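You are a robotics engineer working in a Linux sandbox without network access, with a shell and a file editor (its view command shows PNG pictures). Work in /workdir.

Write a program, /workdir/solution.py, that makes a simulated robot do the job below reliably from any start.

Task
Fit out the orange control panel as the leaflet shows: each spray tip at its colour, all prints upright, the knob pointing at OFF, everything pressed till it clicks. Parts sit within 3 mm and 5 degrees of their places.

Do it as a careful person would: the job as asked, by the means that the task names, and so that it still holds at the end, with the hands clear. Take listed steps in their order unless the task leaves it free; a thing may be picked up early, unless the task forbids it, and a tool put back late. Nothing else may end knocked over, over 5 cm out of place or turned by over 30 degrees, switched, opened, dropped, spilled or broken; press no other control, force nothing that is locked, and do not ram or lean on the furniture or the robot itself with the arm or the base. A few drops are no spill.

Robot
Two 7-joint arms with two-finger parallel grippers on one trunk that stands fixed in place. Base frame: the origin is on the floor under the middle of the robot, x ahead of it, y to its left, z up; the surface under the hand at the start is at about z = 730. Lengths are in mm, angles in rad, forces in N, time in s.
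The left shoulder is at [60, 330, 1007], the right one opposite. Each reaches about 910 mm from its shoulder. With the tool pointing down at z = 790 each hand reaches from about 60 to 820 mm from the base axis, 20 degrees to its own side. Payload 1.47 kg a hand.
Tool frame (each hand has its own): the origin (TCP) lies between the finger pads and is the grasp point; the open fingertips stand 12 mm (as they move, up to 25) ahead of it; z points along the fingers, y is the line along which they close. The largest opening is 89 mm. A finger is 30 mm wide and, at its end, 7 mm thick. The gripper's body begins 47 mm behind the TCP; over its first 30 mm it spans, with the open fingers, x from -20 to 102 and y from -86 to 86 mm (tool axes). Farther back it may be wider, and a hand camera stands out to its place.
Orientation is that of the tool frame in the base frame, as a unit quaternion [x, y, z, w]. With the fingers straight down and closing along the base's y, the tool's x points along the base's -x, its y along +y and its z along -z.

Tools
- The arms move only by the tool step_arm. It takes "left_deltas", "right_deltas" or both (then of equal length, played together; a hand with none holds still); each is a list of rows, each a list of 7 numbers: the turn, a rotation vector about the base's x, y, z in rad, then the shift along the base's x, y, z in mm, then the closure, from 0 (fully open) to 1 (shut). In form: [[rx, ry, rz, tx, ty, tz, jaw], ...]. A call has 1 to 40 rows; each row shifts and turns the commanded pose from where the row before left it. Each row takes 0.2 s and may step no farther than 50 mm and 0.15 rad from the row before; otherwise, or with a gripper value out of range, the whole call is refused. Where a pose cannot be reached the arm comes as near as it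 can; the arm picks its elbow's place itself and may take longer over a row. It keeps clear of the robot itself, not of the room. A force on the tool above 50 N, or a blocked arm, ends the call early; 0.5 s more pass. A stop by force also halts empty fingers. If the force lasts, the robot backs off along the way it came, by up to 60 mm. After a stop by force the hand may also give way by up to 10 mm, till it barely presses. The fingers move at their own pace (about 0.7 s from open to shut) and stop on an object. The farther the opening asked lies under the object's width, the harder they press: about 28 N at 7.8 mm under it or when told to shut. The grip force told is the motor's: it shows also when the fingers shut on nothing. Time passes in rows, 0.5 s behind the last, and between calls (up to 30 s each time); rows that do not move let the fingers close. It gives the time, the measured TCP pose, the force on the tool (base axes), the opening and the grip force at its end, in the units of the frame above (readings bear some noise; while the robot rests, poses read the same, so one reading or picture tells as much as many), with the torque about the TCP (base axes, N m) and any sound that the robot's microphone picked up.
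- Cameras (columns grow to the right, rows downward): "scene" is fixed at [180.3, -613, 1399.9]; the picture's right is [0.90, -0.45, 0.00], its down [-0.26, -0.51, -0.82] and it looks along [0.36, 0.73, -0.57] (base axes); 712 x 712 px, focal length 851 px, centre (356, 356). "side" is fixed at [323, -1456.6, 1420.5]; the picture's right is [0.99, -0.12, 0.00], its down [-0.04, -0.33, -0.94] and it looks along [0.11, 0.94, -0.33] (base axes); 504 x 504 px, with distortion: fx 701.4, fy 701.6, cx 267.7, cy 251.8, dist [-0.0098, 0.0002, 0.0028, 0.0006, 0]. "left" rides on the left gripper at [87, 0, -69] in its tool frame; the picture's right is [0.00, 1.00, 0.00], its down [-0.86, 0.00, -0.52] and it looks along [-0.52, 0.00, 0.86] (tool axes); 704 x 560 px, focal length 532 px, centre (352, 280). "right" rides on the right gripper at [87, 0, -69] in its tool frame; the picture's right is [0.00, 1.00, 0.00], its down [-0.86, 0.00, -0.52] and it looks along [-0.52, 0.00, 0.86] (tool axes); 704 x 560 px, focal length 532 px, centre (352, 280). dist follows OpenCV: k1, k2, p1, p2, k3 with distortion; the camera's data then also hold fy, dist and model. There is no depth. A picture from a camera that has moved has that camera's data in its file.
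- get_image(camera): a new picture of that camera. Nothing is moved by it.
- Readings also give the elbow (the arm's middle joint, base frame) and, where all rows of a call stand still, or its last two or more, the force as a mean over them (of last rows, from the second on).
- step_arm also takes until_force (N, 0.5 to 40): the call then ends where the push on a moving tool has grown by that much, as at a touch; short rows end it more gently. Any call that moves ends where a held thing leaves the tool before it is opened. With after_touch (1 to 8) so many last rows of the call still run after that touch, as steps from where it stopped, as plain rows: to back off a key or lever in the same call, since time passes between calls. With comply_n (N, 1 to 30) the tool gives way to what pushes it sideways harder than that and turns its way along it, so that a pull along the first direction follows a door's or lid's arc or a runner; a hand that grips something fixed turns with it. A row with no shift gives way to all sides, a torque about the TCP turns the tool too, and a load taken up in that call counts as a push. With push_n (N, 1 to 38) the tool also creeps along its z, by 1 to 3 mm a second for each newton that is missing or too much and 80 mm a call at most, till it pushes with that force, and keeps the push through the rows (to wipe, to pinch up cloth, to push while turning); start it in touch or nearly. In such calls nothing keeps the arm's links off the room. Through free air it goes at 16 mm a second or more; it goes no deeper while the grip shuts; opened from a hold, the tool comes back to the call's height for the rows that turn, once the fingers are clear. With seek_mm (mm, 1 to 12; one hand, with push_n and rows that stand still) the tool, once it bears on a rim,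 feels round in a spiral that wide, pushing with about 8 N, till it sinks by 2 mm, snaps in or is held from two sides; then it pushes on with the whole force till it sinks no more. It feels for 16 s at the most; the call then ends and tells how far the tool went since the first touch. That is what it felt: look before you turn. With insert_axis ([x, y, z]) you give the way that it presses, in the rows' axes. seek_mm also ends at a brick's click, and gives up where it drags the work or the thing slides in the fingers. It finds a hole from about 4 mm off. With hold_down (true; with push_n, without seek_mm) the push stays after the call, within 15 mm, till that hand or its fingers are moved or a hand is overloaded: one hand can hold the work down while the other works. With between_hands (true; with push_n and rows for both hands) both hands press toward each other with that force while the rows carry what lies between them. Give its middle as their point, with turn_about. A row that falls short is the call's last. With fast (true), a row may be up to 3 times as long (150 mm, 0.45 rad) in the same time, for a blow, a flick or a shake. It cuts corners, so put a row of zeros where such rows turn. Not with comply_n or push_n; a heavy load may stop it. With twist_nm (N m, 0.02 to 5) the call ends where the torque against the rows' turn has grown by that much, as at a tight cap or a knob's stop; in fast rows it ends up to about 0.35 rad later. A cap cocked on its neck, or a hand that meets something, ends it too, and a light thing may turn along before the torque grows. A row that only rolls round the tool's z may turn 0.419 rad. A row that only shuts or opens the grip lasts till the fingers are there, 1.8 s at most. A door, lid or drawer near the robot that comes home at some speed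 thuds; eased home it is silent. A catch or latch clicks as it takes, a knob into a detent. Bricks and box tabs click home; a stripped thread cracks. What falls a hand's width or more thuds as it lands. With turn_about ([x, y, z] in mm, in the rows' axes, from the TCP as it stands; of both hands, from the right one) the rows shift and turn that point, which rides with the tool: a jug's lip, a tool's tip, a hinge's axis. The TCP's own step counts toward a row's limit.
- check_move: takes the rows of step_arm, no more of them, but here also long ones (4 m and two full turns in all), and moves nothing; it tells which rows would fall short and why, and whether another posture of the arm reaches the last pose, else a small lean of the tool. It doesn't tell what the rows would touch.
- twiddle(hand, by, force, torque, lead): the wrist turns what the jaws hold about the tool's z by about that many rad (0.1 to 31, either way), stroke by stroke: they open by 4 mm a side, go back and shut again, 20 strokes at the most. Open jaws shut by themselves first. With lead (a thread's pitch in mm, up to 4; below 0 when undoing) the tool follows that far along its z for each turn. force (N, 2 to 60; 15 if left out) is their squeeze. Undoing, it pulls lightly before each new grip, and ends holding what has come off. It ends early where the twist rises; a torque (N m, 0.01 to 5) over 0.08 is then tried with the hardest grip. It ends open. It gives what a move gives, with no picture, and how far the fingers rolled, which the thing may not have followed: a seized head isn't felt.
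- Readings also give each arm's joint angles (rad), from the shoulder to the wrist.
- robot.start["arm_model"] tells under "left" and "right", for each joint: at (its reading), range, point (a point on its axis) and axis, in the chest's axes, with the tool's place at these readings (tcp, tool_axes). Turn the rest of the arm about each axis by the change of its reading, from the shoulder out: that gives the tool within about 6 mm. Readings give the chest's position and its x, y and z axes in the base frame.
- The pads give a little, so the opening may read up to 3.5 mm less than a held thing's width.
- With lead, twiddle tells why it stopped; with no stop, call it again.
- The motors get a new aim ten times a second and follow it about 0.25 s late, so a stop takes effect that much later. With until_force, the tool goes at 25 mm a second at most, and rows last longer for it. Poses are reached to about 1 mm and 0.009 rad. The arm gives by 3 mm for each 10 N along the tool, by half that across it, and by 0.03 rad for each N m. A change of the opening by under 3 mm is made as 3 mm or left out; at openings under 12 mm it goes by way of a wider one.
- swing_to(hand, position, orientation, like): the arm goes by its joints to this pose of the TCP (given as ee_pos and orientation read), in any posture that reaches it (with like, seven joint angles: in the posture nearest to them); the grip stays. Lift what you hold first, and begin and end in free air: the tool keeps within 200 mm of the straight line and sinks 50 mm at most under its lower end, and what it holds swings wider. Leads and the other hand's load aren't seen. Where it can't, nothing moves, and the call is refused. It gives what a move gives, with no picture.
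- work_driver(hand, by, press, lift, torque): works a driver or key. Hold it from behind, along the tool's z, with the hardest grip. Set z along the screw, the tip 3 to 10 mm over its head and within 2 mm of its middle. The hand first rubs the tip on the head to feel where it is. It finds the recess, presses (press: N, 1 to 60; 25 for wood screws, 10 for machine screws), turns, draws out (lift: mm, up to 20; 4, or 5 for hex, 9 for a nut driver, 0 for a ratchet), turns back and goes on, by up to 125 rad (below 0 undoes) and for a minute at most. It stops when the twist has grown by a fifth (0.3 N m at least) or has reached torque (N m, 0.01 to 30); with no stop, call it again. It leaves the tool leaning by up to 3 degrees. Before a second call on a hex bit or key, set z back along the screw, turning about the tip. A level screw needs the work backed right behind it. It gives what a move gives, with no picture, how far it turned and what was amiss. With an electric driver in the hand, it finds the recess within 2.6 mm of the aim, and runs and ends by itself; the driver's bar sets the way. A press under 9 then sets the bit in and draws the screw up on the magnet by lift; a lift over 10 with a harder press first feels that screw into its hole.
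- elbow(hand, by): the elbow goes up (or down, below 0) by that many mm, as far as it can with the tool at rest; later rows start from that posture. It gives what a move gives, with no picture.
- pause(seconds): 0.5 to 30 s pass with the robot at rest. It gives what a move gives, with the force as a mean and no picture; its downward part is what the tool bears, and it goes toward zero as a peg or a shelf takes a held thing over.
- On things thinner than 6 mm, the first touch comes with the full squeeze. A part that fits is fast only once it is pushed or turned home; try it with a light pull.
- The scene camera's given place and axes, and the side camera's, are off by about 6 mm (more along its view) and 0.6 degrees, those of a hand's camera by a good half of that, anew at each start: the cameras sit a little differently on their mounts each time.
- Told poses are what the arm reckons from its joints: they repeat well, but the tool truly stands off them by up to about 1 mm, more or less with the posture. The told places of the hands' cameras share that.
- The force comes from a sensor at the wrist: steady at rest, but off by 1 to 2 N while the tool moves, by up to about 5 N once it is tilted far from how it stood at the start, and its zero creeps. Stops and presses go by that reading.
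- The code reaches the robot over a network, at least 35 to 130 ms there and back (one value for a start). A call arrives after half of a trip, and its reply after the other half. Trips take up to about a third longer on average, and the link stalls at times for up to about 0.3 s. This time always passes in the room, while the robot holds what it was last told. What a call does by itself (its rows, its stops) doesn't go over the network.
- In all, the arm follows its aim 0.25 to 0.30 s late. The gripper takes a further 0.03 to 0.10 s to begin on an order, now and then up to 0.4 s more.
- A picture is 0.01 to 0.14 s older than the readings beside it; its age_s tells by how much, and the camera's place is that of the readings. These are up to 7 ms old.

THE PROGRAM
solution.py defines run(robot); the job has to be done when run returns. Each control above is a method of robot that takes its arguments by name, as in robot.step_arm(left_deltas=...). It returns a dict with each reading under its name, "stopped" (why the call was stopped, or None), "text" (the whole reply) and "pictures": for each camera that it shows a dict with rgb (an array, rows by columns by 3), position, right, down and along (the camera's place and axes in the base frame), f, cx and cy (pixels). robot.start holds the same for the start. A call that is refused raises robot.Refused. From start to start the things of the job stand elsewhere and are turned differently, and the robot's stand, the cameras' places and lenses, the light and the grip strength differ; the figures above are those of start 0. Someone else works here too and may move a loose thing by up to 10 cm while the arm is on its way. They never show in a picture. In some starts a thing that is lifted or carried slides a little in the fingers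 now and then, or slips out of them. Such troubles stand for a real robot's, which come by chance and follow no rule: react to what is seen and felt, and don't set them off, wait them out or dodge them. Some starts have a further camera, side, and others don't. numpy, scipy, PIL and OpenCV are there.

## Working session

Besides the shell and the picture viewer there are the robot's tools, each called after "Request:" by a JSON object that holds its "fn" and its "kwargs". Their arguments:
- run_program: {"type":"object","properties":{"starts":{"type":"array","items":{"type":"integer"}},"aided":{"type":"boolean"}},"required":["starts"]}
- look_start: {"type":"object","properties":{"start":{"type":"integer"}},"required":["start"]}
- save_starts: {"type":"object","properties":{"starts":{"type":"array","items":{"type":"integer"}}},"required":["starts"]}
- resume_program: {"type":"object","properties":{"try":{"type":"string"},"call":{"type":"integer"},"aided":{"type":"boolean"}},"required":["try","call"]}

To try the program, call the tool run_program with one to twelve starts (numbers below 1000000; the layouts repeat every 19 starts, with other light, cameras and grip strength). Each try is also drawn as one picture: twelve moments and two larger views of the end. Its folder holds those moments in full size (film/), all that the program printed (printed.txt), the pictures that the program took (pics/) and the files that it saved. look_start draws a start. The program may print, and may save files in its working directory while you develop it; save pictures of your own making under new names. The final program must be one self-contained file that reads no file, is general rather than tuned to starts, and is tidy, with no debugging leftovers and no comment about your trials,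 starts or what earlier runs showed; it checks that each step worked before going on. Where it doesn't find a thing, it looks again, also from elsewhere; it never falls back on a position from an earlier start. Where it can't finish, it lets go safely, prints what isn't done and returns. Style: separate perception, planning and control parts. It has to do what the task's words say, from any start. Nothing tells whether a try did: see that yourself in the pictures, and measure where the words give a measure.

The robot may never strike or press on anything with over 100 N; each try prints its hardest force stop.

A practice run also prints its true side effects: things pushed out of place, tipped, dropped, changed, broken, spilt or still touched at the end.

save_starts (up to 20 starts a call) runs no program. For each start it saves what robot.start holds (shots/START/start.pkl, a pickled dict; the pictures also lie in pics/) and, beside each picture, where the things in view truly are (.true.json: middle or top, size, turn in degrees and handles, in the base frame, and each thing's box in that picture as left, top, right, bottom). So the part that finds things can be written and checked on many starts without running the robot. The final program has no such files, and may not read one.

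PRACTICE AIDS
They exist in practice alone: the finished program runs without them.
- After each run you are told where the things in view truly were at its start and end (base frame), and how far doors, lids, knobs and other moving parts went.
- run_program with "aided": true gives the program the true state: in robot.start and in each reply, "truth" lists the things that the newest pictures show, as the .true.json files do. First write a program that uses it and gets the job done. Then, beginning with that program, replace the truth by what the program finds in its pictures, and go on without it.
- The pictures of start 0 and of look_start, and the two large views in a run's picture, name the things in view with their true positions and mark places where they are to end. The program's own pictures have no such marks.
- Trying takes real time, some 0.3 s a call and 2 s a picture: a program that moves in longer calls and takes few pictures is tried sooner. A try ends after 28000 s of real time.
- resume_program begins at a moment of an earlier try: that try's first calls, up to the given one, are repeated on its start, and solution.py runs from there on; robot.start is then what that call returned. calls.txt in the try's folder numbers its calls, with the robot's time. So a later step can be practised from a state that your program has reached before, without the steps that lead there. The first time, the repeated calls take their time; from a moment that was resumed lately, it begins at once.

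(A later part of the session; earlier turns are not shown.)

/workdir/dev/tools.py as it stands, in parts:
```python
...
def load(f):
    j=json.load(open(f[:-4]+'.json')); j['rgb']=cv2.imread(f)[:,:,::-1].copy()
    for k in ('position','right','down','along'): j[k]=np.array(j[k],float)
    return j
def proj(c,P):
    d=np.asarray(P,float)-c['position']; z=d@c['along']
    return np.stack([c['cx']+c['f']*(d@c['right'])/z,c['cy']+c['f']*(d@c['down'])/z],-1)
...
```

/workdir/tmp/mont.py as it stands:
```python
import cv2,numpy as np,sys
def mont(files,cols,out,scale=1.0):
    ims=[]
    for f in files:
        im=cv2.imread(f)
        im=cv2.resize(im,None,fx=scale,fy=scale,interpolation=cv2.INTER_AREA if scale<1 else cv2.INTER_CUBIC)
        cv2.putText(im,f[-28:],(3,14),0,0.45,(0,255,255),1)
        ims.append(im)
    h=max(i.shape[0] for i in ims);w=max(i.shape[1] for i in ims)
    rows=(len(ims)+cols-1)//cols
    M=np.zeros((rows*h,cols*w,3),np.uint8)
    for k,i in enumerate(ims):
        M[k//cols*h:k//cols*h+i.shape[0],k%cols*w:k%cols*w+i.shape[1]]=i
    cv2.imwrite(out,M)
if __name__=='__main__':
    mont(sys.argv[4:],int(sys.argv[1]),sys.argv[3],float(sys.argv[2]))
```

View /workdir/tmp/m1.jpg

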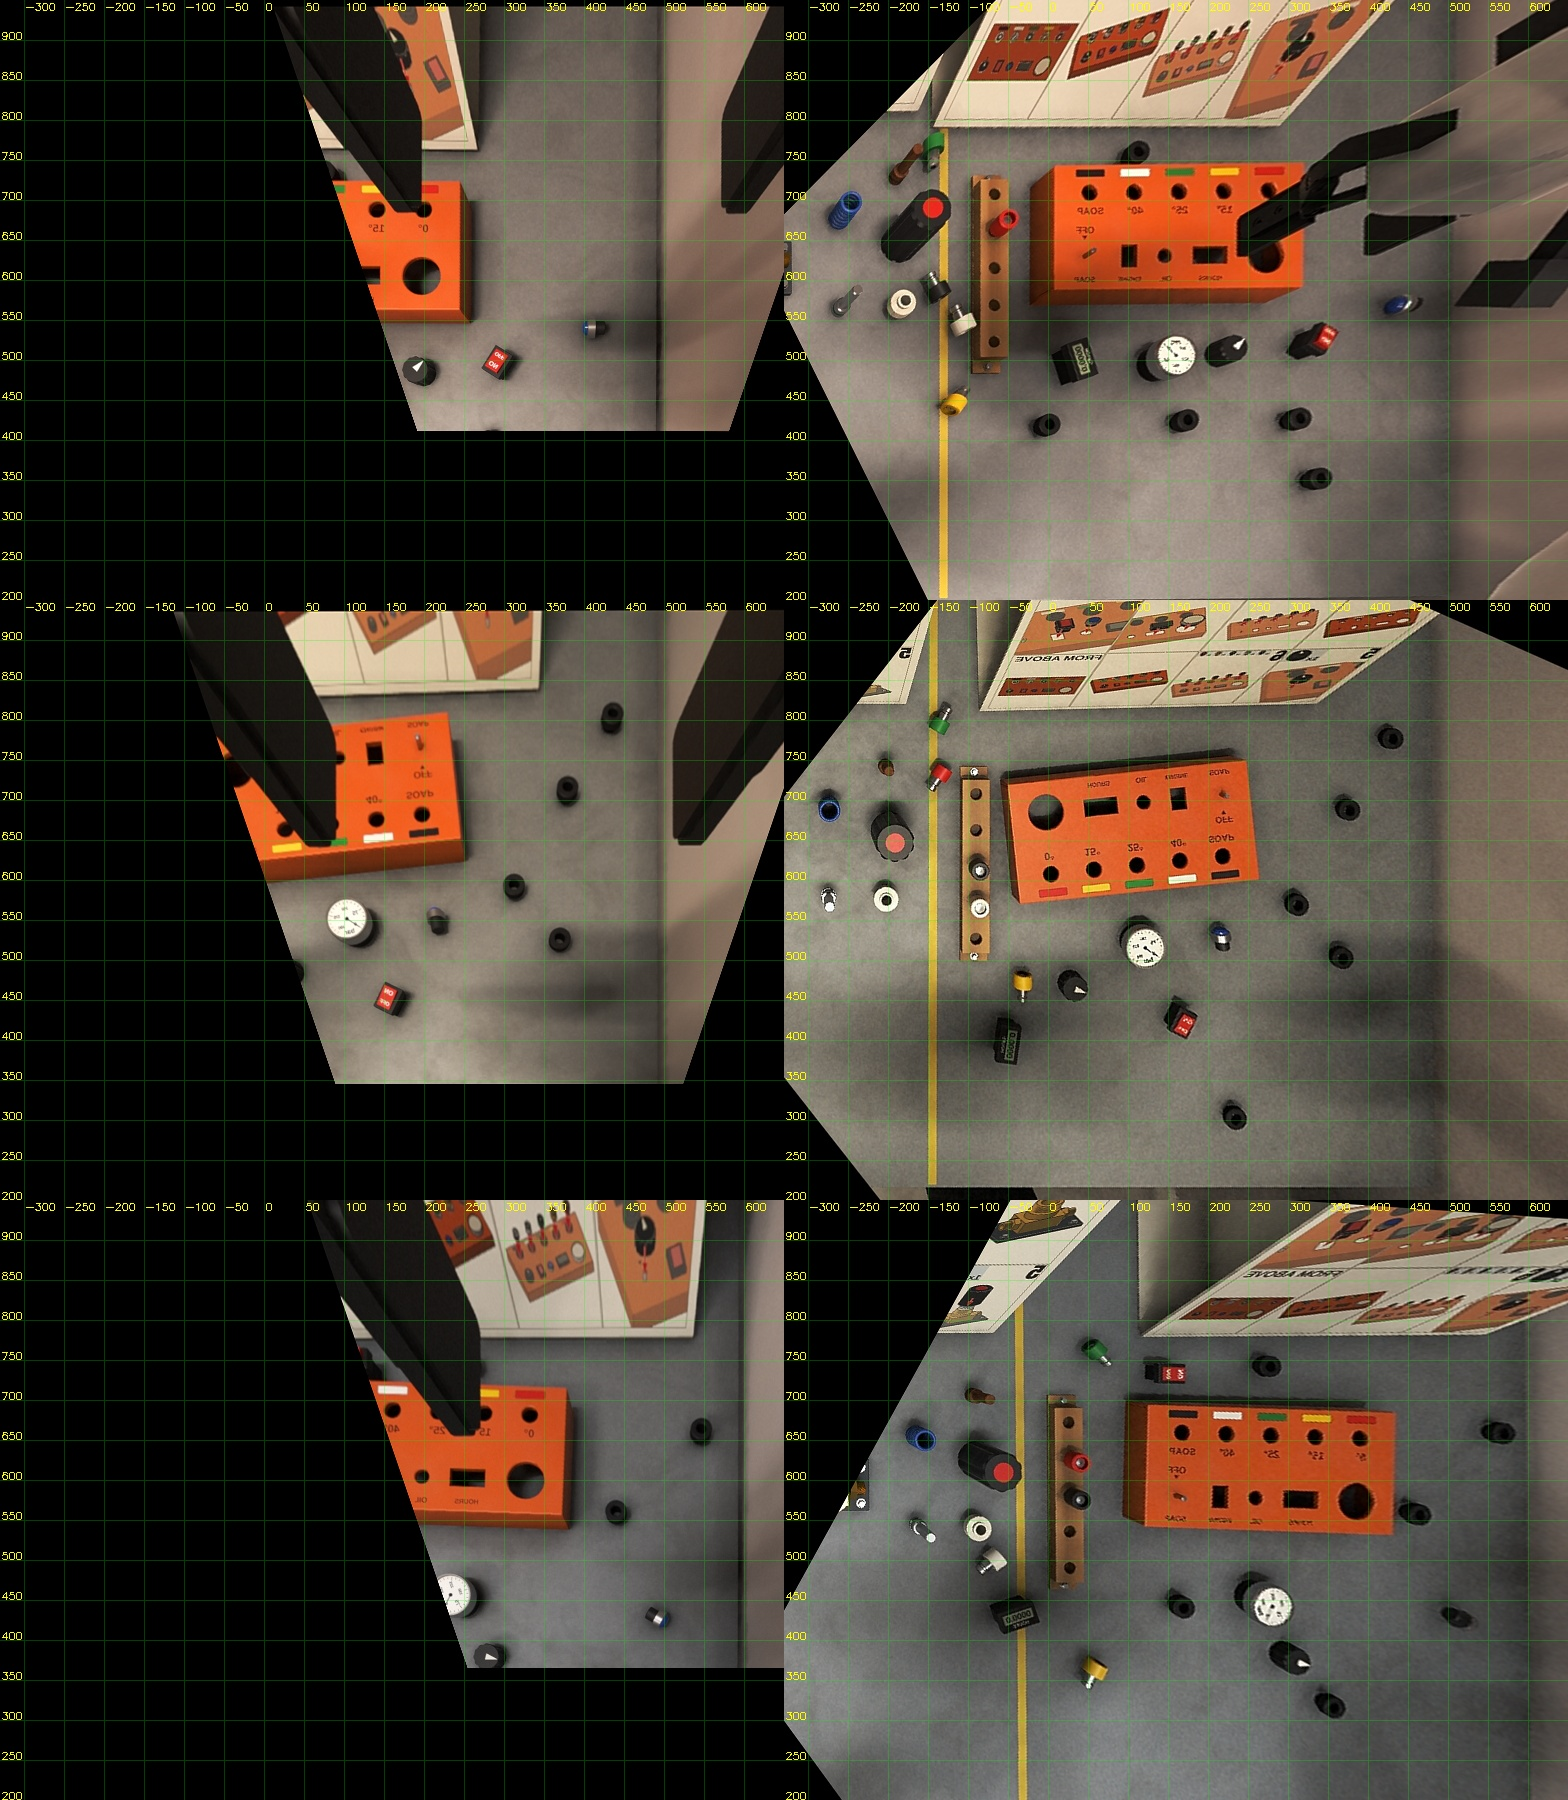

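```bash
cd /workdir; mkdir -p src; cat > src/10_geometry.py <<'E'
"""Fit out the orange control panel in the leaflet's order.

Sections: geometry, the things of the job, perception, planning, control, the job.
Lengths are in mm, angles in rad, forces in N. Poses are 4 x 4 matrices.
"""
import itertools
from dataclasses import dataclass, field

import cv2
import numpy as np
from scipy import ndimage
from scipy.spatial.transform import Rotation

# =============================================================================
# Geometry
# =============================================================================

UP = np.array([0.0, 0.0, 1.0])


def unit(v):
    v = np.asarray(v, float)
    return v / np.maximum(np.linalg.norm(v, axis=-1, keepdims=True), 1e-9)


def wrap(angle):
    return (angle + np.pi) % (2 * np.pi) - np.pi


def frame(rotation=np.eye(3), position=(0, 0, 0)):
    pose = np.eye(4)
    pose[:3, :3] = rotation
    pose[:3, 3] = position
    return pose


def shift(x=0.0, y=0.0, z=0.0):
    return frame(position=(x, y, z))


def turn(x=0.0, y=0.0, z=0.0):
    return frame(Rotation.from_rotvec([x, y, z]).as_matrix())


def inverse(pose):
    return frame(pose[:3, :3].T, -pose[:3, :3].T @ pose[:3, 3])


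def carry(pose, points):
    """Points of a frame, expressed in the frame's parent."""
    return np.asarray(points, float) @ pose[:3, :3].T + pose[:3, 3]


def moved(pose, step):
    """The pose, shifted along its parent's axes."""
    return frame(pose[:3, :3], pose[:3, 3] + step)


def turn_between(start, end):
    """Rotation vector, in the parent's axes, from one pose to another."""
    return Rotation.from_matrix(end[:3, :3] @ start[:3, :3].T).as_rotvec()


def heading(pose, axis=0):
    return float(np.arctan2(pose[1, axis], pose[0, axis]))


def gap_xy(a, b):
    return float(np.linalg.norm(a[:2, 3] - b[:2, 3]))


TOOL_DOWN = turn(y=np.pi)
TABLE_Z = 730.0
CAMERA_MOUNT = frame(np.array([[0, 1, 0], [-0.8557, 0, -0.5175], [-0.5175, 0, 0.8557]]).T, (87, 0, -69))
FULL_OPENING = 88.8


def fingertip_reach(opening):
    """How far the fingertips stand ahead of the TCP; the linkage swings them forward as it shuts."""
    return float(np.sqrt(55.0 ** 2 - (opening / 2 - 8.6) ** 2) - 30.2)


E
cat > src/40_kinematics.py <<'E'
# =============================================================================
# Planning
# =============================================================================


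def box_points(xs, ys, zs, spacing):
    """Points on the surface of a box."""
    axes = [np.linspace(a, b, max(2, int(np.ceil(abs(b - a) / spacing)) + 1)) for a, b in (xs, ys, zs)]
    grid = np.stack(np.meshgrid(*axes, indexing="ij"), -1)
    skin = np.ones(grid.shape[:3], bool)
    skin[1:-1, 1:-1, 1:-1] = False
    return grid[skin]


def gripper_points(opening):
    """Outline of a hand in its tool frame: (points on the fingers, points on the rest)."""
    half, tip = opening / 2, fingertip_reach(opening)
    finger = np.vstack([box_points((-15, 15), (half, half + 7), (tip - 36, tip), 5),
                        box_points((-10, 10), (half + 13, half + 13.5), (tip - 36, tip - 13), 6)])
    linkage = np.vstack([box_points((-15, 15), (half, half + 20), (tip - 48, tip - 35), 11),
                         box_points((-10, 10), (half + 20, half + 32), (tip - 62, tip - 48), 12),
                         box_points((-10, 10), (half + 32, half + 44), (tip - 85, tip - 62), 12)])
    mirror = np.array([1, -1, 1])
    rest = np.vstack([linkage, linkage * mirror,
                      box_points((-28, 28), (-54, 54), (-95, -45), 18),
                      box_points((-38, 38), (-54, 54), (-180, -95), 28),
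                      box_points((-60, -30), (-24, 24), (-118, -76), 15),
                      carry(CAMERA_MOUNT, box_points((-16, 16), (-15, 15), (-29, 1), 15)),
                      np.linspace((38, 0, -125), (80, 0, -95), 4)])
    return np.vstack([finger, finger * mirror]), rest


class Kinematics:
    """One arm's joints, from the model that the robot reports."""

    LIMIT_MARGIN = np.array([0.3, 0.2, 0.3, 0.33, 0.4, 0.2, 0.42])
    SWIVELS = (0.0, 0.35, -0.35, 0.75, -0.75)

    def __init__(self, model, chest):
        self.zero = np.array(model["at"], float)
        self.limits = np.array(model["range"], float)
        self.points = np.array(model["point"], float) + chest
        self.axes = unit(model["axis"])
        self.skews = np.array([np.cross(np.eye(3), axis) for axis in self.axes])
        self.tool = frame(Rotation.from_matrix(np.array(model["tool_axes"]).T).as_matrix(),
                          np.array(model["tcp"]) + chest)
        self.shoulder = self.points[0]

    def forward(self, q):
        """Tool poses, joint points and joint axes for rows of joint angles."""
        rot = np.tile(np.eye(3), (len(q), 1, 1))
        offset = np.zeros((len(q), 3))
        points, axes = [], []
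        for i, skew in enumerate(self.skews):
            points.append(rot @ self.points[i] + offset)
            axes.append(rot @ self.axes[i])
            angle = (q[:, i] - self.zero[i])[:, None, None]
            rot = rot @ (np.eye(3) + np.sin(angle) * skew + (1 - np.cos(angle)) * (skew @ skew))
            offset = points[-1] - rot @ self.points[i]
        poses = np.tile(np.eye(4), (len(q), 1, 1))
        poses[:, :3, :3] = rot @ self.tool[:3, :3]
        poses[:, :3, 3] = rot @ self.tool[:3, 3] + offset
        return poses, np.stack(points, 1), np.stack(axes, 1)

    def solve(self, poses, seeds, rounds=30):
        """Joint angles near the seeds, with the third joint held, and whether each is usable."""
        q = np.array(seeds, float)
        for _ in range(rounds):
            now, points, axes = self.forward(q)
            spin = Rotation.from_matrix(poses[:, :3, :3] @ now[:, :3, :3].transpose(0, 2, 1)).as_rotvec()
            error = np.hstack([(poses[:, :3, 3] - now[:, :3, 3]) / 300, spin])
            jac = np.concatenate([np.cross(axes, now[:, None, :3, 3] - points) / 300, axes], 2)
            jac[:, 2] = 0
            step = jac @ np.linalg.solve(jac.transpose(0, 2, 1) @ jac + 4e-4 * np.eye(6), error[..., None])
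            step = step[..., 0]
            q += step * np.minimum(1, 0.4 / np.abs(step).max(1, keepdims=True).clip(1e-9))
            q[:, 6] = wrap(q[:, 6])
        slack = np.minimum(q - self.limits[:, 0], self.limits[:, 1] - q)
        stretch = np.linalg.norm(points[:, 4] - self.shoulder, axis=1)
        return q, (np.abs(error).max(1) < 2e-3) & (slack > self.LIMIT_MARGIN).all(1) & (stretch < 638)

    def seeds(self, poses, swivel):
        """Elbow-up starting guesses."""
        q = np.tile([0, 0.3, swivel, 1.7, 0, 1.0, 0], (len(poses), 1)).astype(float)
        wrist = poses[:, :3, 3] - 247 * poses[:, :3, 2] - self.shoulder
        q[:, 0] = np.arctan2(wrist[:, 1], wrist[:, 0]) * np.sign(self.axes[0, 2]) - swivel
        now, _, axes = self.forward(q)
        spin = Rotation.from_matrix(poses[:, :3, :3] @ now[:, :3, :3].transpose(0, 2, 1)).as_quat()
        q[:, 6] = wrap(2 * np.arctan2(spin[:, 2], spin[:, 3]) * np.sign(axes[:, 6, 2]))
        return q

    def balls(self, q):
        """Spheres that enclose the arm from the elbow to the flange: (centres, radii)."""
        poses, points, _ = self.forward(q)
        elbow, wrist, flange = points[:, 3], points[:, 4], poses[:, :3, 3] - 170 * poses[:, :3, 2]
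        knuckle = poses[:, :3, 3] - 247 * poses[:, :3, 2]
        centres = [elbow, (2 * elbow + wrist) / 3, (elbow + 2 * wrist) / 3, wrist,
                   (wrist + knuckle) / 2, knuckle, (knuckle + flange) / 2, flange]
        return np.stack(centres, 1), np.array([135, 120, 100, 95, 62, 55, 52, 48.0])


E
python3 - <<'E'
import pickle,numpy as np
for s in range(19):
    d=pickle.load(open(f'/workdir/shots/{s}/start.pkl','rb'))
    print(s,[np.round(d['pictures'][c]['position']).tolist() for c in ('scene','side')],d['left_joint angles'],d['right_joint angles'])
E
cat src/10_geometry.py src/40_kinematics.py > tmp/lib1.py
python3 - <<'E'
import sys; sys.path.insert(0,'dev'); sys.path.insert(0,'tmp')
from tools import *
from lib1 import *
import pickle
ims=[]
for n,cam in ((0,'side'),(7,'side'),(11,'scene'),(12,'scene'),(3,'side'),(14,'side')):
    d=pickle.load(open(f'shots/{n}/start.pkl','rb')); c=d['pictures'][cam]; im=c['rgb'][:,:,::-1].copy()
    for h in ('left','right'):
        k=Kinematics(d['arm_model'][h],np.array(d['chest position']))
        q=np.array([d[h+'_joint angles']]); C,r=k.balls(q); T=k.forward(q)[0][0]
        for p,rr in zip(C[0],r):
            z=(p-c['position'])@c['along']
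            if z>100: cv2.circle(im,tuple(int(x) for x in proj(c,p)),int(rr*c['f']/z),(0,255,0) if h=='left' else (255,0,0),1)
        for u in proj(c,carry(T,np.vstack(gripper_points(88.8)))): cv2.circle(im,tuple(int(x) for x in u),1,(0,0,255),-1)
    ims.append(cv2.resize(im,(600,600)))
cv2.imwrite('tmp/m1.jpg',np.vstack([np.hstack(ims[:3]),np.hstack(ims[3:])]))
E
```

```text
0 [[180.0, -613.0, 1400.0], [323.0, -1457.0, 1420.0]] [-1.079, -0.271, 0.866, 2.145, 0.22, 1.183, 2.827] [0.358, 0.084, 0.286, 1.878, -0.026, 1.183, -2.489]
1 [[275.0, -470.0, 1356.0], [-28.0, -1176.0, 1487.0]] [-0.576, -0.496, 0.208, 2.129, 0.099, 1.501, 2.742] [0.431, 0.311, 0.309, 1.408, -0.094, 1.438, -2.403]
2 [[896.0, -303.0, 1634.0], [29.0, -993.0, 1378.0]] [-0.761, -0.576, 0.654, 2.264, 0.346, 1.365, 2.88] [0.759, -0.23, -0.087, 1.916, -0.019, 1.456, -2.464]
3 [[116.0, -779.0, 1688.0], [623.0, -696.0, 1189.0]] [-1.014, -0.571, 0.89, 2.238, 0.449, 1.314, 2.81] [0.759, -0.234, -0.086, 1.946, -0.019, 1.428, -2.463]
4 [[423.0, -543.0, 1324.0], [-265.0, -1065.0, 1502.0]] [-1.105, -0.438, 0.803, 2.037, 0.316, 1.426, 2.742] [0.63, -0.171, 0.061, 1.887, 0.01, 1.426, -2.452]
5 [[746.0, -318.0, 1611.0], [131.0, -954.0, 1240.0]] [0.696, -0.213, -0.475, 2.18, -0.106, 1.152, -2.869] [0.637, -0.113, -0.136, 2.1, -0.017, 1.154, -2.632]
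6 [[435.0, -576.0, 1410.0], [-28.0, -1272.0, 1544.0]] [0.25, -0.497, -0.023, 2.255, -0.01, 1.384, -2.909] [0.426, 0.08, 0.227, 1.696, -0.017, 1.368, -2.485]
7 [[790.0, -429.0, 1372.0], [229.0, 273.0, 1735.0]] [-1.161, -0.358, 0.681, 2.124, 0.232, 1.307, 2.571] [0.634, -0.141, 0.08, 1.955, 0.012, 1.328, -2.431]
8 [[758.0, -401.0, 1568.0], [154.0, -943.0, 1362.0]] [-0.995, -0.588, 0.82, 2.22, 0.428, 1.372, 2.786] [0.089, 0.201, 0.524, 1.665, -0.105, 1.3, -2.51]
9 [[833.0, -310.0, 1552.0], [61.0, -528.0, 1184.0]] [-0.209, -0.033, 0.042, 1.829, 0.002, 1.347, 2.974] [0.422, 0.086, 0.229, 1.808, -0.021, 1.251, -2.484]
10 [[668.0, -451.0, 1533.0], [258.0, -1005.0, 1253.0]] [0.354, -0.389, -0.148, 2.279, -0.059, 1.248, -2.904] [0.67, -0.108, 0.066, 1.932, 0.007, 1.318, -2.409]
11 [[868.0, -264.0, 1600.0], [259.0, -728.0, 1146.0]] [0.147, -0.511, 0.045, 2.208, 0.023, 1.443, -2.957] [1.072, -0.384, -0.391, 2.07, -0.145, 1.429, -2.416]
12 [[248.0, -796.0, 1538.0], [875.0, -502.0, 1233.0]] [-1.368, -0.483, 0.967, 1.986, 0.394, 1.454, 2.634] [0.634, -0.157, 0.07, 1.946, 0.01, 1.351, -2.44]
13 [[680.0, -445.0, 1502.0], [138.0, -538.0, 1258.0]] [-1.171, -0.44, 0.829, 1.96, 0.321, 1.494, 2.724] [0.471, -0.035, 0.091, 1.894, 0.003, 1.283, -2.58]
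14 [[122.0, -882.0, 1548.0], [856.0, -570.0, 1221.0]] [0.367, -0.321, -0.241, 2.189, -0.079, 1.267, -2.981] [0.749, -0.133, -0.232, 1.937, -0.031, 1.333, -2.615]
15 [[248.0, -604.0, 1395.0], [662.0, -1092.0, 1110.0]] [1.22, 1.154, -2.005, 1.957, 1.007, 1.777, 2.253] [0.311, 0.028, 0.182, 1.77, -0.005, 1.346, -2.649]
16 [[417.0, -520.0, 1470.0], [78.0, -1360.0, 1345.0]] [1.351, 1.11, -2.129, 1.883, 0.929, 1.892, 2.37] [1.065, -0.382, -0.384, 2.059, -0.141, 1.442, -2.417]
17 [[739.0, -258.0, 1639.0], [75.0, -619.0, 1171.0]] [-1.511, -0.333, 1.098, 1.82, 0.297, 1.482, 2.676] [0.623, -0.176, 0.068, 1.983, 0.012, 1.335, -2.454]
18 [[315.0, -638.0, 1344.0], [770.0, -1026.0, 1259.0]] [-0.927, -0.232, 0.744, 2.117, 0.169, 1.201, 2.885] [0.791, -0.265, -0.127, 2.044, -0.033, 1.361, -2.468]
```

View /workdir/tmp/m1.jpg

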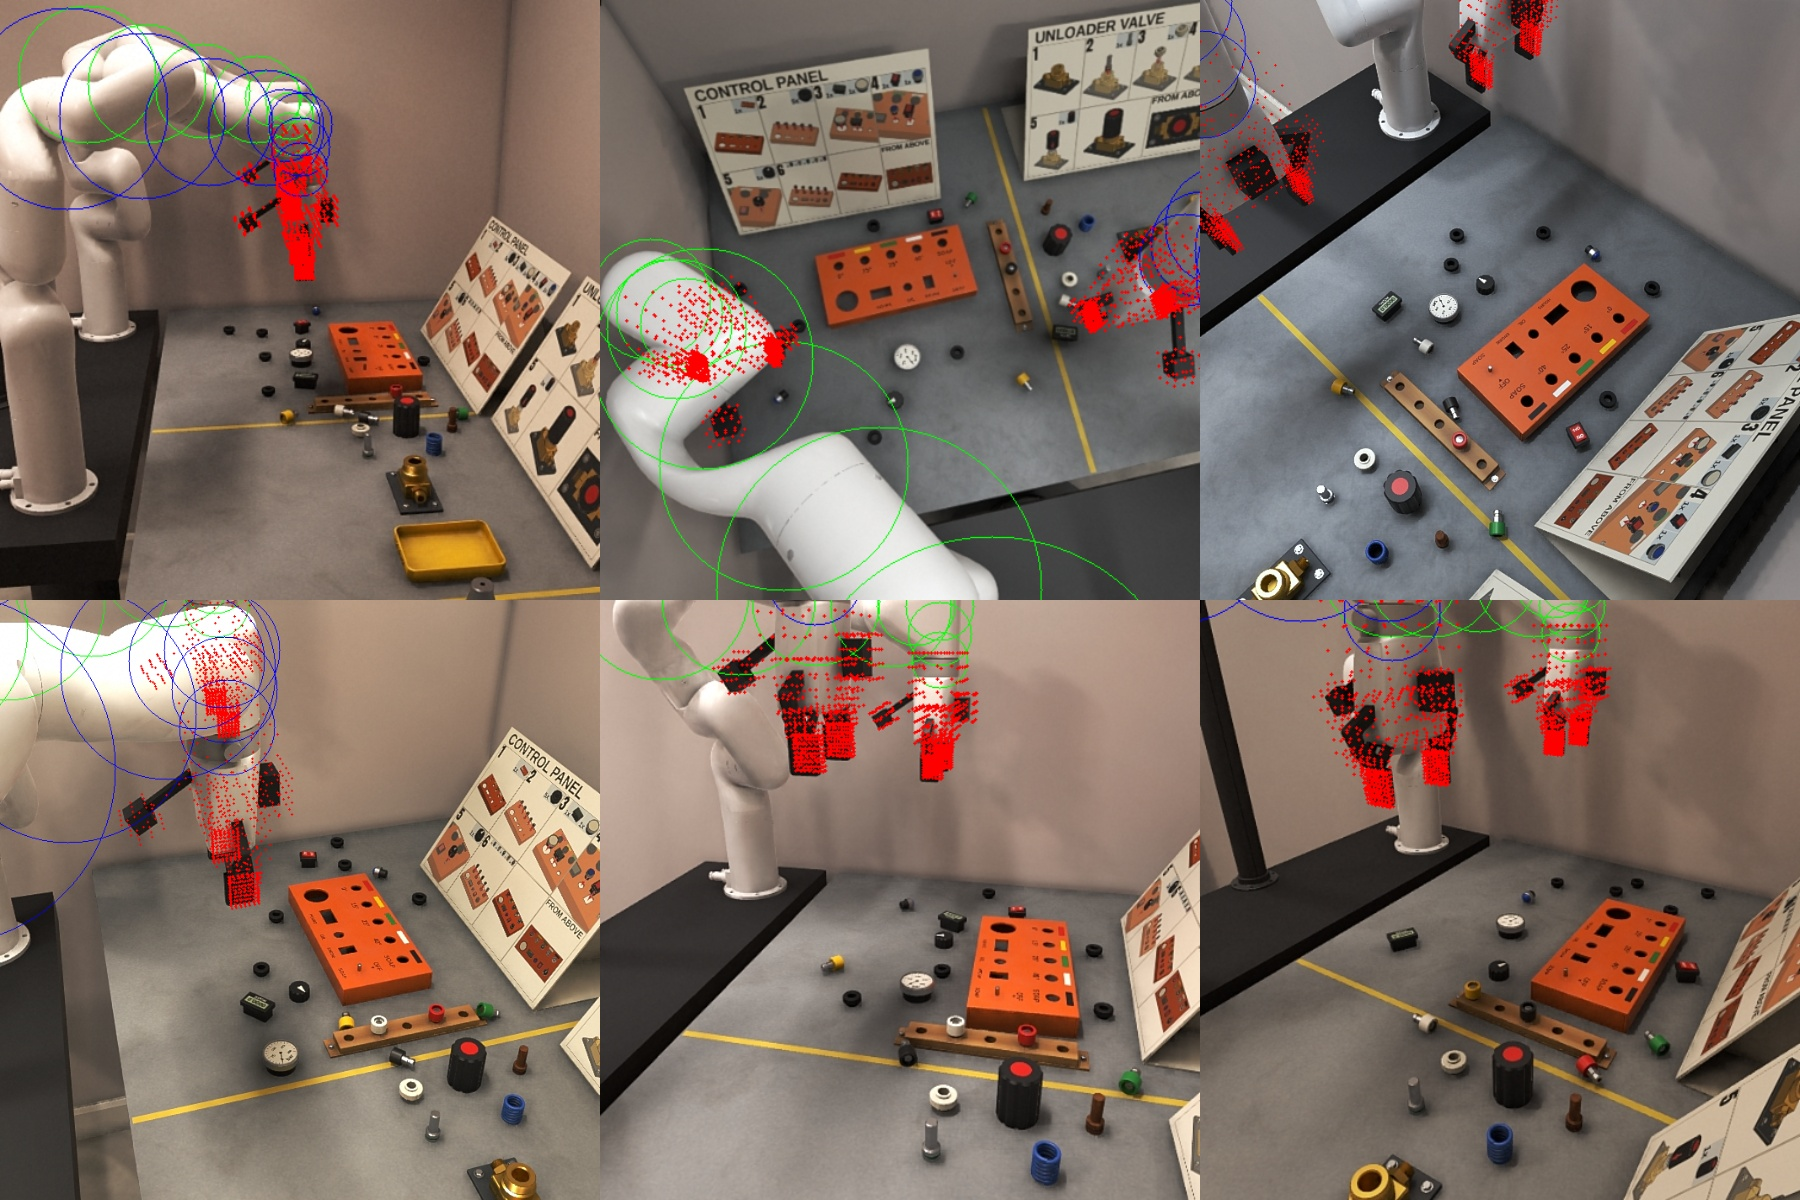

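```bash
cd /workdir; python3 - <<'E'
s=open('src/40_kinematics.py').read()
a=s.index('    def balls(self, q):')
s=s[:a]+'''    def balls(self, q):
        """Spheres that enclose the arm from the elbow to the flange: (centres, radii)."""
        poses, points, axes = self.forward(q)
        elbow, wrist, flange = points[:, 3], points[:, 4], poses[:, :3, 3] - 170 * poses[:, :3, 2]
        knuckle = poses[:, :3, 3] - 247 * poses[:, :3, 2]
        near, far = (2 * elbow + wrist) / 3, (elbow + 2 * wrist) / 3
        centres = [elbow - 30 * axes[:, 3], elbow + 65 * axes[:, 3], near + 25 * axes[:, 3],
                   far + 35 * axes[:, 5], wrist + 60 * axes[:, 5], wrist,
                   (wrist + knuckle) / 2, knuckle, (knuckle + flange) / 2, flange]
        return np.stack(centres, 1), np.array([80, 75, 90, 85, 62, 62, 60, 55, 52, 48.0])


'''
open('src/40_kinematics.py','w').write(s)
E
cat > src/45_room.py <<'E'
@dataclass
class Solid:
    """A box, or a cylinder along z, centred on its pose."""
    pose: np.ndarray
    half: tuple
    is_round: bool = False

    def distance(self, points):
        local = (points - self.pose[:3, 3]) @ self.pose[:3, :3]
        if self.is_round:
            out = np.stack([np.hypot(local[..., 0], local[..., 1]) - self.half[0],
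                            np.abs(local[..., 2]) - self.half[2]], -1)
        else:
            out = np.abs(local) - self.half
        return np.linalg.norm(np.maximum(out, 0), axis=-1) + np.minimum(out.max(-1), 0)


@dataclass
class Room:
    """The wall at the left and the leaflets, each given as (foot x, right y, left y)."""
    wall_y: float = 490.0
    leaflets: list = field(default_factory=lambda: [(750.0, -900.0, 900.0)])

    def distance(self, points):
        x, y, z = points[..., 0], points[..., 1], points[..., 2] - TABLE_Z
        nearest = self.wall_y - y
        for foot, right, left in self.leaflets:
            ahead = (foot - x) * np.cos(LEAFLET_LEAN) + z * np.sin(LEAFLET_LEAN)
            nearest = np.minimum(nearest, np.maximum.reduce([ahead, right - y, y - left, z - LEAFLET_HEIGHT]))
        return nearest


def spread(poses, points):
    """The points of a frame at each of several poses."""
    return np.einsum("nij,pj->npi", poses[:, :3, :3], points) + poses[:, None, :3, 3]


def clearance(points, solids):
    """For each row of points, the least distance to any solid."""
    least = np.full(len(points), np.inf)
    middle = (points.min(1) + points.max(1)) / 2
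    extent = np.linalg.norm(points.max(1) - middle, axis=1)
    for solid in solids:
        near = solid.distance(middle) - extent < 25
        if near.any():
            least[near] = np.minimum(least[near], solid.distance(points[near]).min(1))
    return least


class ArmPlanner:
    """Postures and joint-space routes of one arm that keep off the room and the other arm."""

    ARM_MARGIN = 12.0
    HAND = np.vstack(gripper_points(FULL_OPENING))[::5]

    def __init__(self, kinematics, room):
        self.kin = kinematics
        self.room = room
        side = np.sign(kinematics.shoulder[1])
        self.rest_pose = shift(340, 300 if side > 0 else -400, 1050) @ turn(z=-1.3 * side) @ TOOL_DOWN

    def arm_room(self, q):
        centres, radii = self.kin.balls(q)
        return (np.minimum(self.room.distance(centres), centres[..., 2] - TABLE_Z - 45) - radii).min(1)

    def postures(self, poses, leads=()):
        """The best posture for each pose, and whether it holds also at the pose's leads (shifted poses)."""
        poses = np.asarray(poses, float).reshape(-1, 4, 4)
        best, found = np.zeros((len(poses), 7)), np.zeros(len(poses), bool)
        knuckle = poses[:, :3, 3] - 247 * poses[:, :3, 2]
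        open_ = np.linalg.norm(knuckle - self.kin.shoulder, axis=1) < 715
        for swivel in self.kin.SWIVELS:
            rows = np.flatnonzero(open_ & ~found)
            if not len(rows):
                break
            q, good = self.kin.solve(poses[rows], self.kin.seeds(poses[rows], swivel))
            good &= self.arm_room(q) > self.ARM_MARGIN
            for lead in leads:
                if good.any():
                    there, fine = self.kin.solve(lead[rows[good]], q[good], rounds=10)
                    smooth = np.abs(there - q[good]).max(1) < 0.9
                    good[good] = fine & smooth & (self.arm_room(there) > self.ARM_MARGIN)
            best[rows[good]], found[rows[good]] = q[good], True
        return best, found

    def free_way(self, start, end, other):
        """Is the straight way in joint space clear? `other` is the other arm as (centres, radii)."""
        q = np.linspace(start, end, 25)
        hand = spread(self.kin.forward(q)[0], self.HAND)
        centres, radii = self.kin.balls(q)
        apart = np.linalg.norm(centres[:, :, None] - other[0], axis=-1) - radii[:, None] - other[1]
        hand_apart = np.linalg.norm(hand[:, :, None] - other[0], axis=-1) - other[1]
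        tests = ((self.arm_room(q), 8), (self.room.distance(hand).min(1), 25),
                 (hand[..., 2].min(1) - TABLE_Z, 115), (apart.min((1, 2)), 20), (hand_apart.min((1, 2)), 30))
        return all(value.min() >= min(wanted, value[0] - 4, value[-1] - 4) for value, wanted in tests)

    def route(self, start, end, other):
        """Postures to swing through from start to end, or None."""
        if self.free_way(start, end, other):
            return [end]
        ends = self.kin.forward(np.array([start, end]))[0][:, :3, 3]
        rest = self.rest_pose[:3, 3]
        spots = [(min(p[0], 520), np.clip(p[1], -400, self.room.wall_y - 220), 1000) for p in (ends.mean(0), *ends)]
        stops = [moved(turn(z=yaw) @ TOOL_DOWN, spot) for spot in spots + [rest]
                 for yaw in np.arange(-3, 3.1, 0.75)]
        q, found = self.postures(stops)
        q = sorted(q[found], key=lambda via: np.abs(via - start).max() + np.abs(via - end).max())
        firsts = [via for via in q if self.free_way(start, via, other)]
        lasts = [via for via in q if self.free_way(via, end, other)]
        for first, last in sorted(itertools.product(firsts, lasts), key=lambda pair: np.abs(pair[0] - pair[1]).max()):
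            if first is last:
                return [first, end]
            if self.free_way(first, last, other):
                return [first, last, end]
        return None

    def outline(self, q):
        """The whole arm as (centres, radii), for the other arm to avoid."""
        centres, radii = self.kin.balls(q[None])
        hand = carry(self.kin.forward(q[None])[0][0], [(20, 0, -100), (0, 0, -20)])
        return np.vstack([centres[0], hand]), np.r_[radii, 100, 70]


def viewing_poses(target, distance, slants, yaws):
    """Tool poses whose camera looks at the target, slanted from the vertical by each of the slants."""
    camera_ahead = CAMERA_MOUNT @ shift(z=distance)
    lean = np.arctan2(-CAMERA_MOUNT[0, 2], CAMERA_MOUNT[2, 2])
    poses = []
    for slant, yaw in itertools.product(slants, yaws):
        tool = turn(z=yaw) @ turn(y=lean - slant) @ TOOL_DOWN
        poses.append(moved(tool, np.asarray(target, float) - (tool @ camera_ahead)[:3, 3]))
    return np.array(poses)


E
cat > src/60_control.py <<'E'
# =============================================================================
# Control
# =============================================================================


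class Setback(Exception):
    """A step did not work; the job looks again and retries."""


class Hand:
    """One arm with its gripper and camera."""

    def __init__(self, robot, name, room):
        self.robot, self.name = robot, name
        self.kin = Kinematics(robot.start["arm_model"][name], np.array(robot.start["chest position"], float))
        self.planner = ArmPlanner(self.kin, room)
        self.mount_error = np.eye(4)
        self.other = None
        self.closure = 0.0
        self.sounds = []
        self.read(robot.start)
        self.aim = self.pose.copy()

    def read(self, reply):
        def reading(key):
            return np.array(reply[f"{self.name}_{key}"], float)
        self.pose = frame(Rotation.from_quat(reading("orientation")).as_matrix(), reading("ee_pos"))
        self.joints = reading("joint angles")
        self.force = reading("mean force" if f"{self.name}_mean force" in reply else "wrist_force")
        self.opening = float(reading("opening"))
        self.squeeze = float(reading("gripper_force"))
        self.stopped = reply.get("stopped")
        self.text = reply["text"]
        if "heard" in reply:
            self.sounds.append(str(reply["heard"]))

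    def step(self, rows, **options):
        self.read(self.robot.step_arm(**{f"{self.name}_deltas": rows}, **options))
        if self.stopped or "out of reach" in self.text or {"push_n", "comply_n"} & set(options):
            self.aim = self.pose.copy()

    def rows_to(self, goal, pace):
        spin, way = turn_between(self.aim, goal), goal[:3, 3] - self.aim[:3, 3]
        count = int(np.clip(np.ceil(max(np.linalg.norm(way) / pace, np.linalg.norm(spin) / 0.12)), 1, 38))
        return [[*(spin / count).tolist(), *(way / count).tolist(), self.closure]] * count

    def still(self, count=1):
        return [[0.0] * 6 + [self.closure]] * count

    def line(self, goal, pace=30.0, until_force=None):
        """Go straight to the goal; False if something stopped the hand on the way."""
        rows = self.rows_to(goal, pace)
        self.aim = goal.copy()
        if until_force:
            self.step(rows, until_force=until_force)
        else:
            self.step(rows + self.still())
        return not self.stopped

    def rest(self):
        self.step(self.still(2))

    def set_opening(self, opening):
        self.closure = float(np.clip(1 - (opening - 0.5) / FULL_OPENING, 0, 1)) if opening > 0 else 1.0
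        self.step(self.still(2))

    def swing(self, goal, posture):
        """Go by the joints to a pose in free air."""
        route = self.planner.route(self.joints, posture, self.other.planner.outline(self.other.joints))
        if route is None:
            raise Setback(f"the {self.name} arm has no clear way")
        for q in route:
            stop = goal if q is route[-1] else self.kin.forward(q[None])[0][0]
            try:
                self.read(self.robot.swing_to(hand=self.name, position=stop[:3, 3].tolist(), like=q.tolist(),
                                              orientation=Rotation.from_matrix(stop[:3, :3]).as_quat().tolist()))
            except self.robot.Refused as refusal:
                raise Setback(f"the {self.name} arm can't swing there: {refusal}") from refusal
            self.aim = self.pose.copy()
            if self.stopped:
                raise Setback(f"the {self.name} arm was stopped: {self.stopped}")

    def park(self):
        goal = self.planner.rest_pose
        if np.linalg.norm(goal[:3, 3] - self.pose[:3, 3]) > 20:
            self.swing(goal, self.planner.postures(goal)[0][0])

E
cat > dev/collect.py <<'E'
import pickle,time
LEAFLET_LEAN=0.52; LEAFLET_HEIGHT=275
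def run(robot):
    room=Room()
    L=Hand(robot,'left',room); R=Hand(robot,'right',room); L.other=R;R.other=L
    log=[]
    truth={}
    def note(rep):
        for t in rep.get('truth') or []: truth[(t['name'],tuple(t['centre']))]=t
    note(robot.start)
    def pic(h,tag):
        h.rest()
        rep=robot.get_image(camera=h.name); note(rep)
        log.append(dict(tag=tag,hand=h.name,pose=h.pose.copy(),q=h.joints,opening=h.opening,pic=rep['pictures'][h.name]))
    def look(h,t,d,slants,yaws,tag):
        P=viewing_poses(t,d,slants,yaws); q,ok=h.planner.postures(P)
        ok&=room.distance(spread(P,h.planner.HAND)).min(1)>25
        if not ok.any(): print('no view',h.name,t,tag); return
        i=np.flatnonzero(ok)[0]
        try: h.swing(P[i],q[i])
        except Setback as e: print(e); return
        if np.abs(h.joints-q[i]).max()>0.2: print('posture',np.round(q[i],2),h.joints)
        pic(h,tag)
    pan=[t for t in truth.values() if t['name']=='control panel'][0]
    c=np.array([*pan['centre'][:2],764.])
    L.park(); R.park()
    for h,ys in ((R,(-170,30)),(L,(230,400))):
        yaws=(0,0.4,0.8,1.2) if h is R else (-0.0,0.9,-0.9,1.3,-1.3)
        for k,y in enumerate(ys):
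            for x in (370,550,730)[::1 if k==0 else -1]:
                look(h,[x,y,740],340,(0.0,0.2,0.4,0.55,0.7),yaws,'survey')
        for yaw,sl,d in ((0,0.45,290),(1.57,0.35,290),(-1.57,0.6,290),(2.6,0.5,260),(-2.6,0.75,260)):
            look(h,c,d,(sl,sl+0.15,sl+0.3,sl+0.45),(yaw,yaw+0.4,yaw-0.4),'panel')
        look(h,[330,100,730],250,(0.3,),(0,0.8,-0.8),'fingers')
        for o in (55,25,0):
            h.set_opening(o); pic(h,'fingers')
        h.set_opening(89)
        h.park()
    pickle.dump(dict(log=log,truth=list(truth.values())),open('log.pkl','wb'))
    print(len(log),h.text[-200:])
E
cat src/10_geometry.py src/40_kinematics.py src/45_room.py src/60_control.py dev/collect.py > solution.py
```

```text
(no output)
```

Request:
{"fn": "run_program", "kwargs": {"starts": [15], "aided": true}}

```text
start 15: the program crashed; ended at 0 s after 0 calls; force stops 0; side effects: none; picture: runs/007_start15/film.png
truly, at the start (base frame, mm): control panel middle [652.0, 144.0, 753.0], turned -88.0 degrees; grommet middle [458.0, -26.0, 737.0], turned -104.0 degrees; red spray tip middle [654.0, -120.0, 741.0], turned 27.0 degrees; grommet middle [397.0, 398.0, 737.0], turned -7.0 degrees; yellow spray tip middle [497.0, -204.0, 741.0], turned -68.0 degrees; grommet middle [485.0, 258.0, 737.0], turned 98.0 degrees; green spray tip middle [722.0, -39.0, 741.0], turned -120.0 degrees; grommet middle [648.0, 338.0, 737.0], turned -70.0 degrees; white spray tip middle [541.0, -85.0, 750.0], turned -90.0 degrees; grommet middle [407.0, 303.0, 737.0], turned 128.0 degrees; black spray tip middle [593.0, -54.0, 741.0], turned 173.0 degrees; pressure gauge middle [447.0, 123.0, 743.0], turned 166.0 degrees; hour meter middle [408.0, 46.0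, 742.0], turned 153.0 degrees; blue indicator middle [586.0, 419.0, 741.0], turned -136.0 degrees; rocker unit middle [519.0, 320.0, 744.0], turned -133.0 degrees; soap knob middle [510.0, 26.0, 739.0], turned -90.0 degrees
truly, at the end (base frame, mm): control panel middle [652.0, 144.0, 753.0], turned -88.0 degrees; grommet middle [458.0, -26.0, 737.0], turned -104.0 degrees; red spray tip middle [654.0, -120.0, 741.0], turned 27.0 degrees; grommet middle [397.0, 398.0, 737.0], turned -7.0 degrees; yellow spray tip middle [497.0, -204.0, 741.0], turned -68.0 degrees; grommet middle [485.0, 258.0, 737.0], turned 98.0 degrees; green spray tip middle [722.0, -39.0, 741.0], turned -120.0 degrees; grommet middle [648.0, 338.0, 737.0], turned -70.0 degrees; white spray tip middle [541.0, -85.0, 750.0], turned -90.0 degrees; grommet middle [407.0, 303.0, 737.0], turned 128.0 degrees; black spray tip middle [593.0, -54.0, 741.0], turned 173.0 degrees; pressure gauge middle [447.0, 123.0, 743.0], turned 166.0 degrees; hour meter middle [408.0, 46.0, 742.0], turned 153.0 degrees; blue indicator middle [586.0, 419.0, 741.0], turned -136.0 degrees; rocker unit middle [519.0, 320.0, 744.0], turned -133.0 degrees; soap knob middle [510.0, 26.0, 739.0], turned -90.0 degrees
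Traceback (most recent call last):
  File "solution.py", line 432, in run
    L.park(); R.park()
    ~~~~~~^^
  File "solution.py", line 405, in park
    self.swing(goal, self.planner.postures(goal)[0][0])
    ~~~~~~~~~~^^^^^^^^^^^^^^^^^^^^^^^^^^^^^^^^^^^^^^^^^
  File "solution.py", line 390, in swing
    raise Setback(f"the {self.name} arm has no clear way")
<run_path>.Setback: the left arm has no clear way
```

```bash
cd /workdir; d=$(ls -d runs/* | tail -1); python3 tmp/mont.py 6 0.43 tmp/m1.jpg $(ls $d/pics/*.png | tail -n +5); du -sh $d; df -h /workdir | tail -1
```

```text
5.1M	runs/007_start15
/dev/vda        252G  1.6G   80G   2% /Traceback (most recent call last):
  File "/workdir/tmp/mont.py", line 16, in <module>
    mont(sys.argv[4:],int(sys.argv[1]),sys.argv[3],float(sys.argv[2]))
    ~~~~^^^^^^^^^^^^^^^^^^^^^^^^^^^^^^^^^^^^^^^^^^^^^^^^^^^^^^^^^^^^^^
  File "/workdir/tmp/mont.py", line 9, in mont
    h=max(i.shape[0] for i in ims);w=max(i.shape[1] for i in ims)
ValueError: max() iterable argument is empty
```

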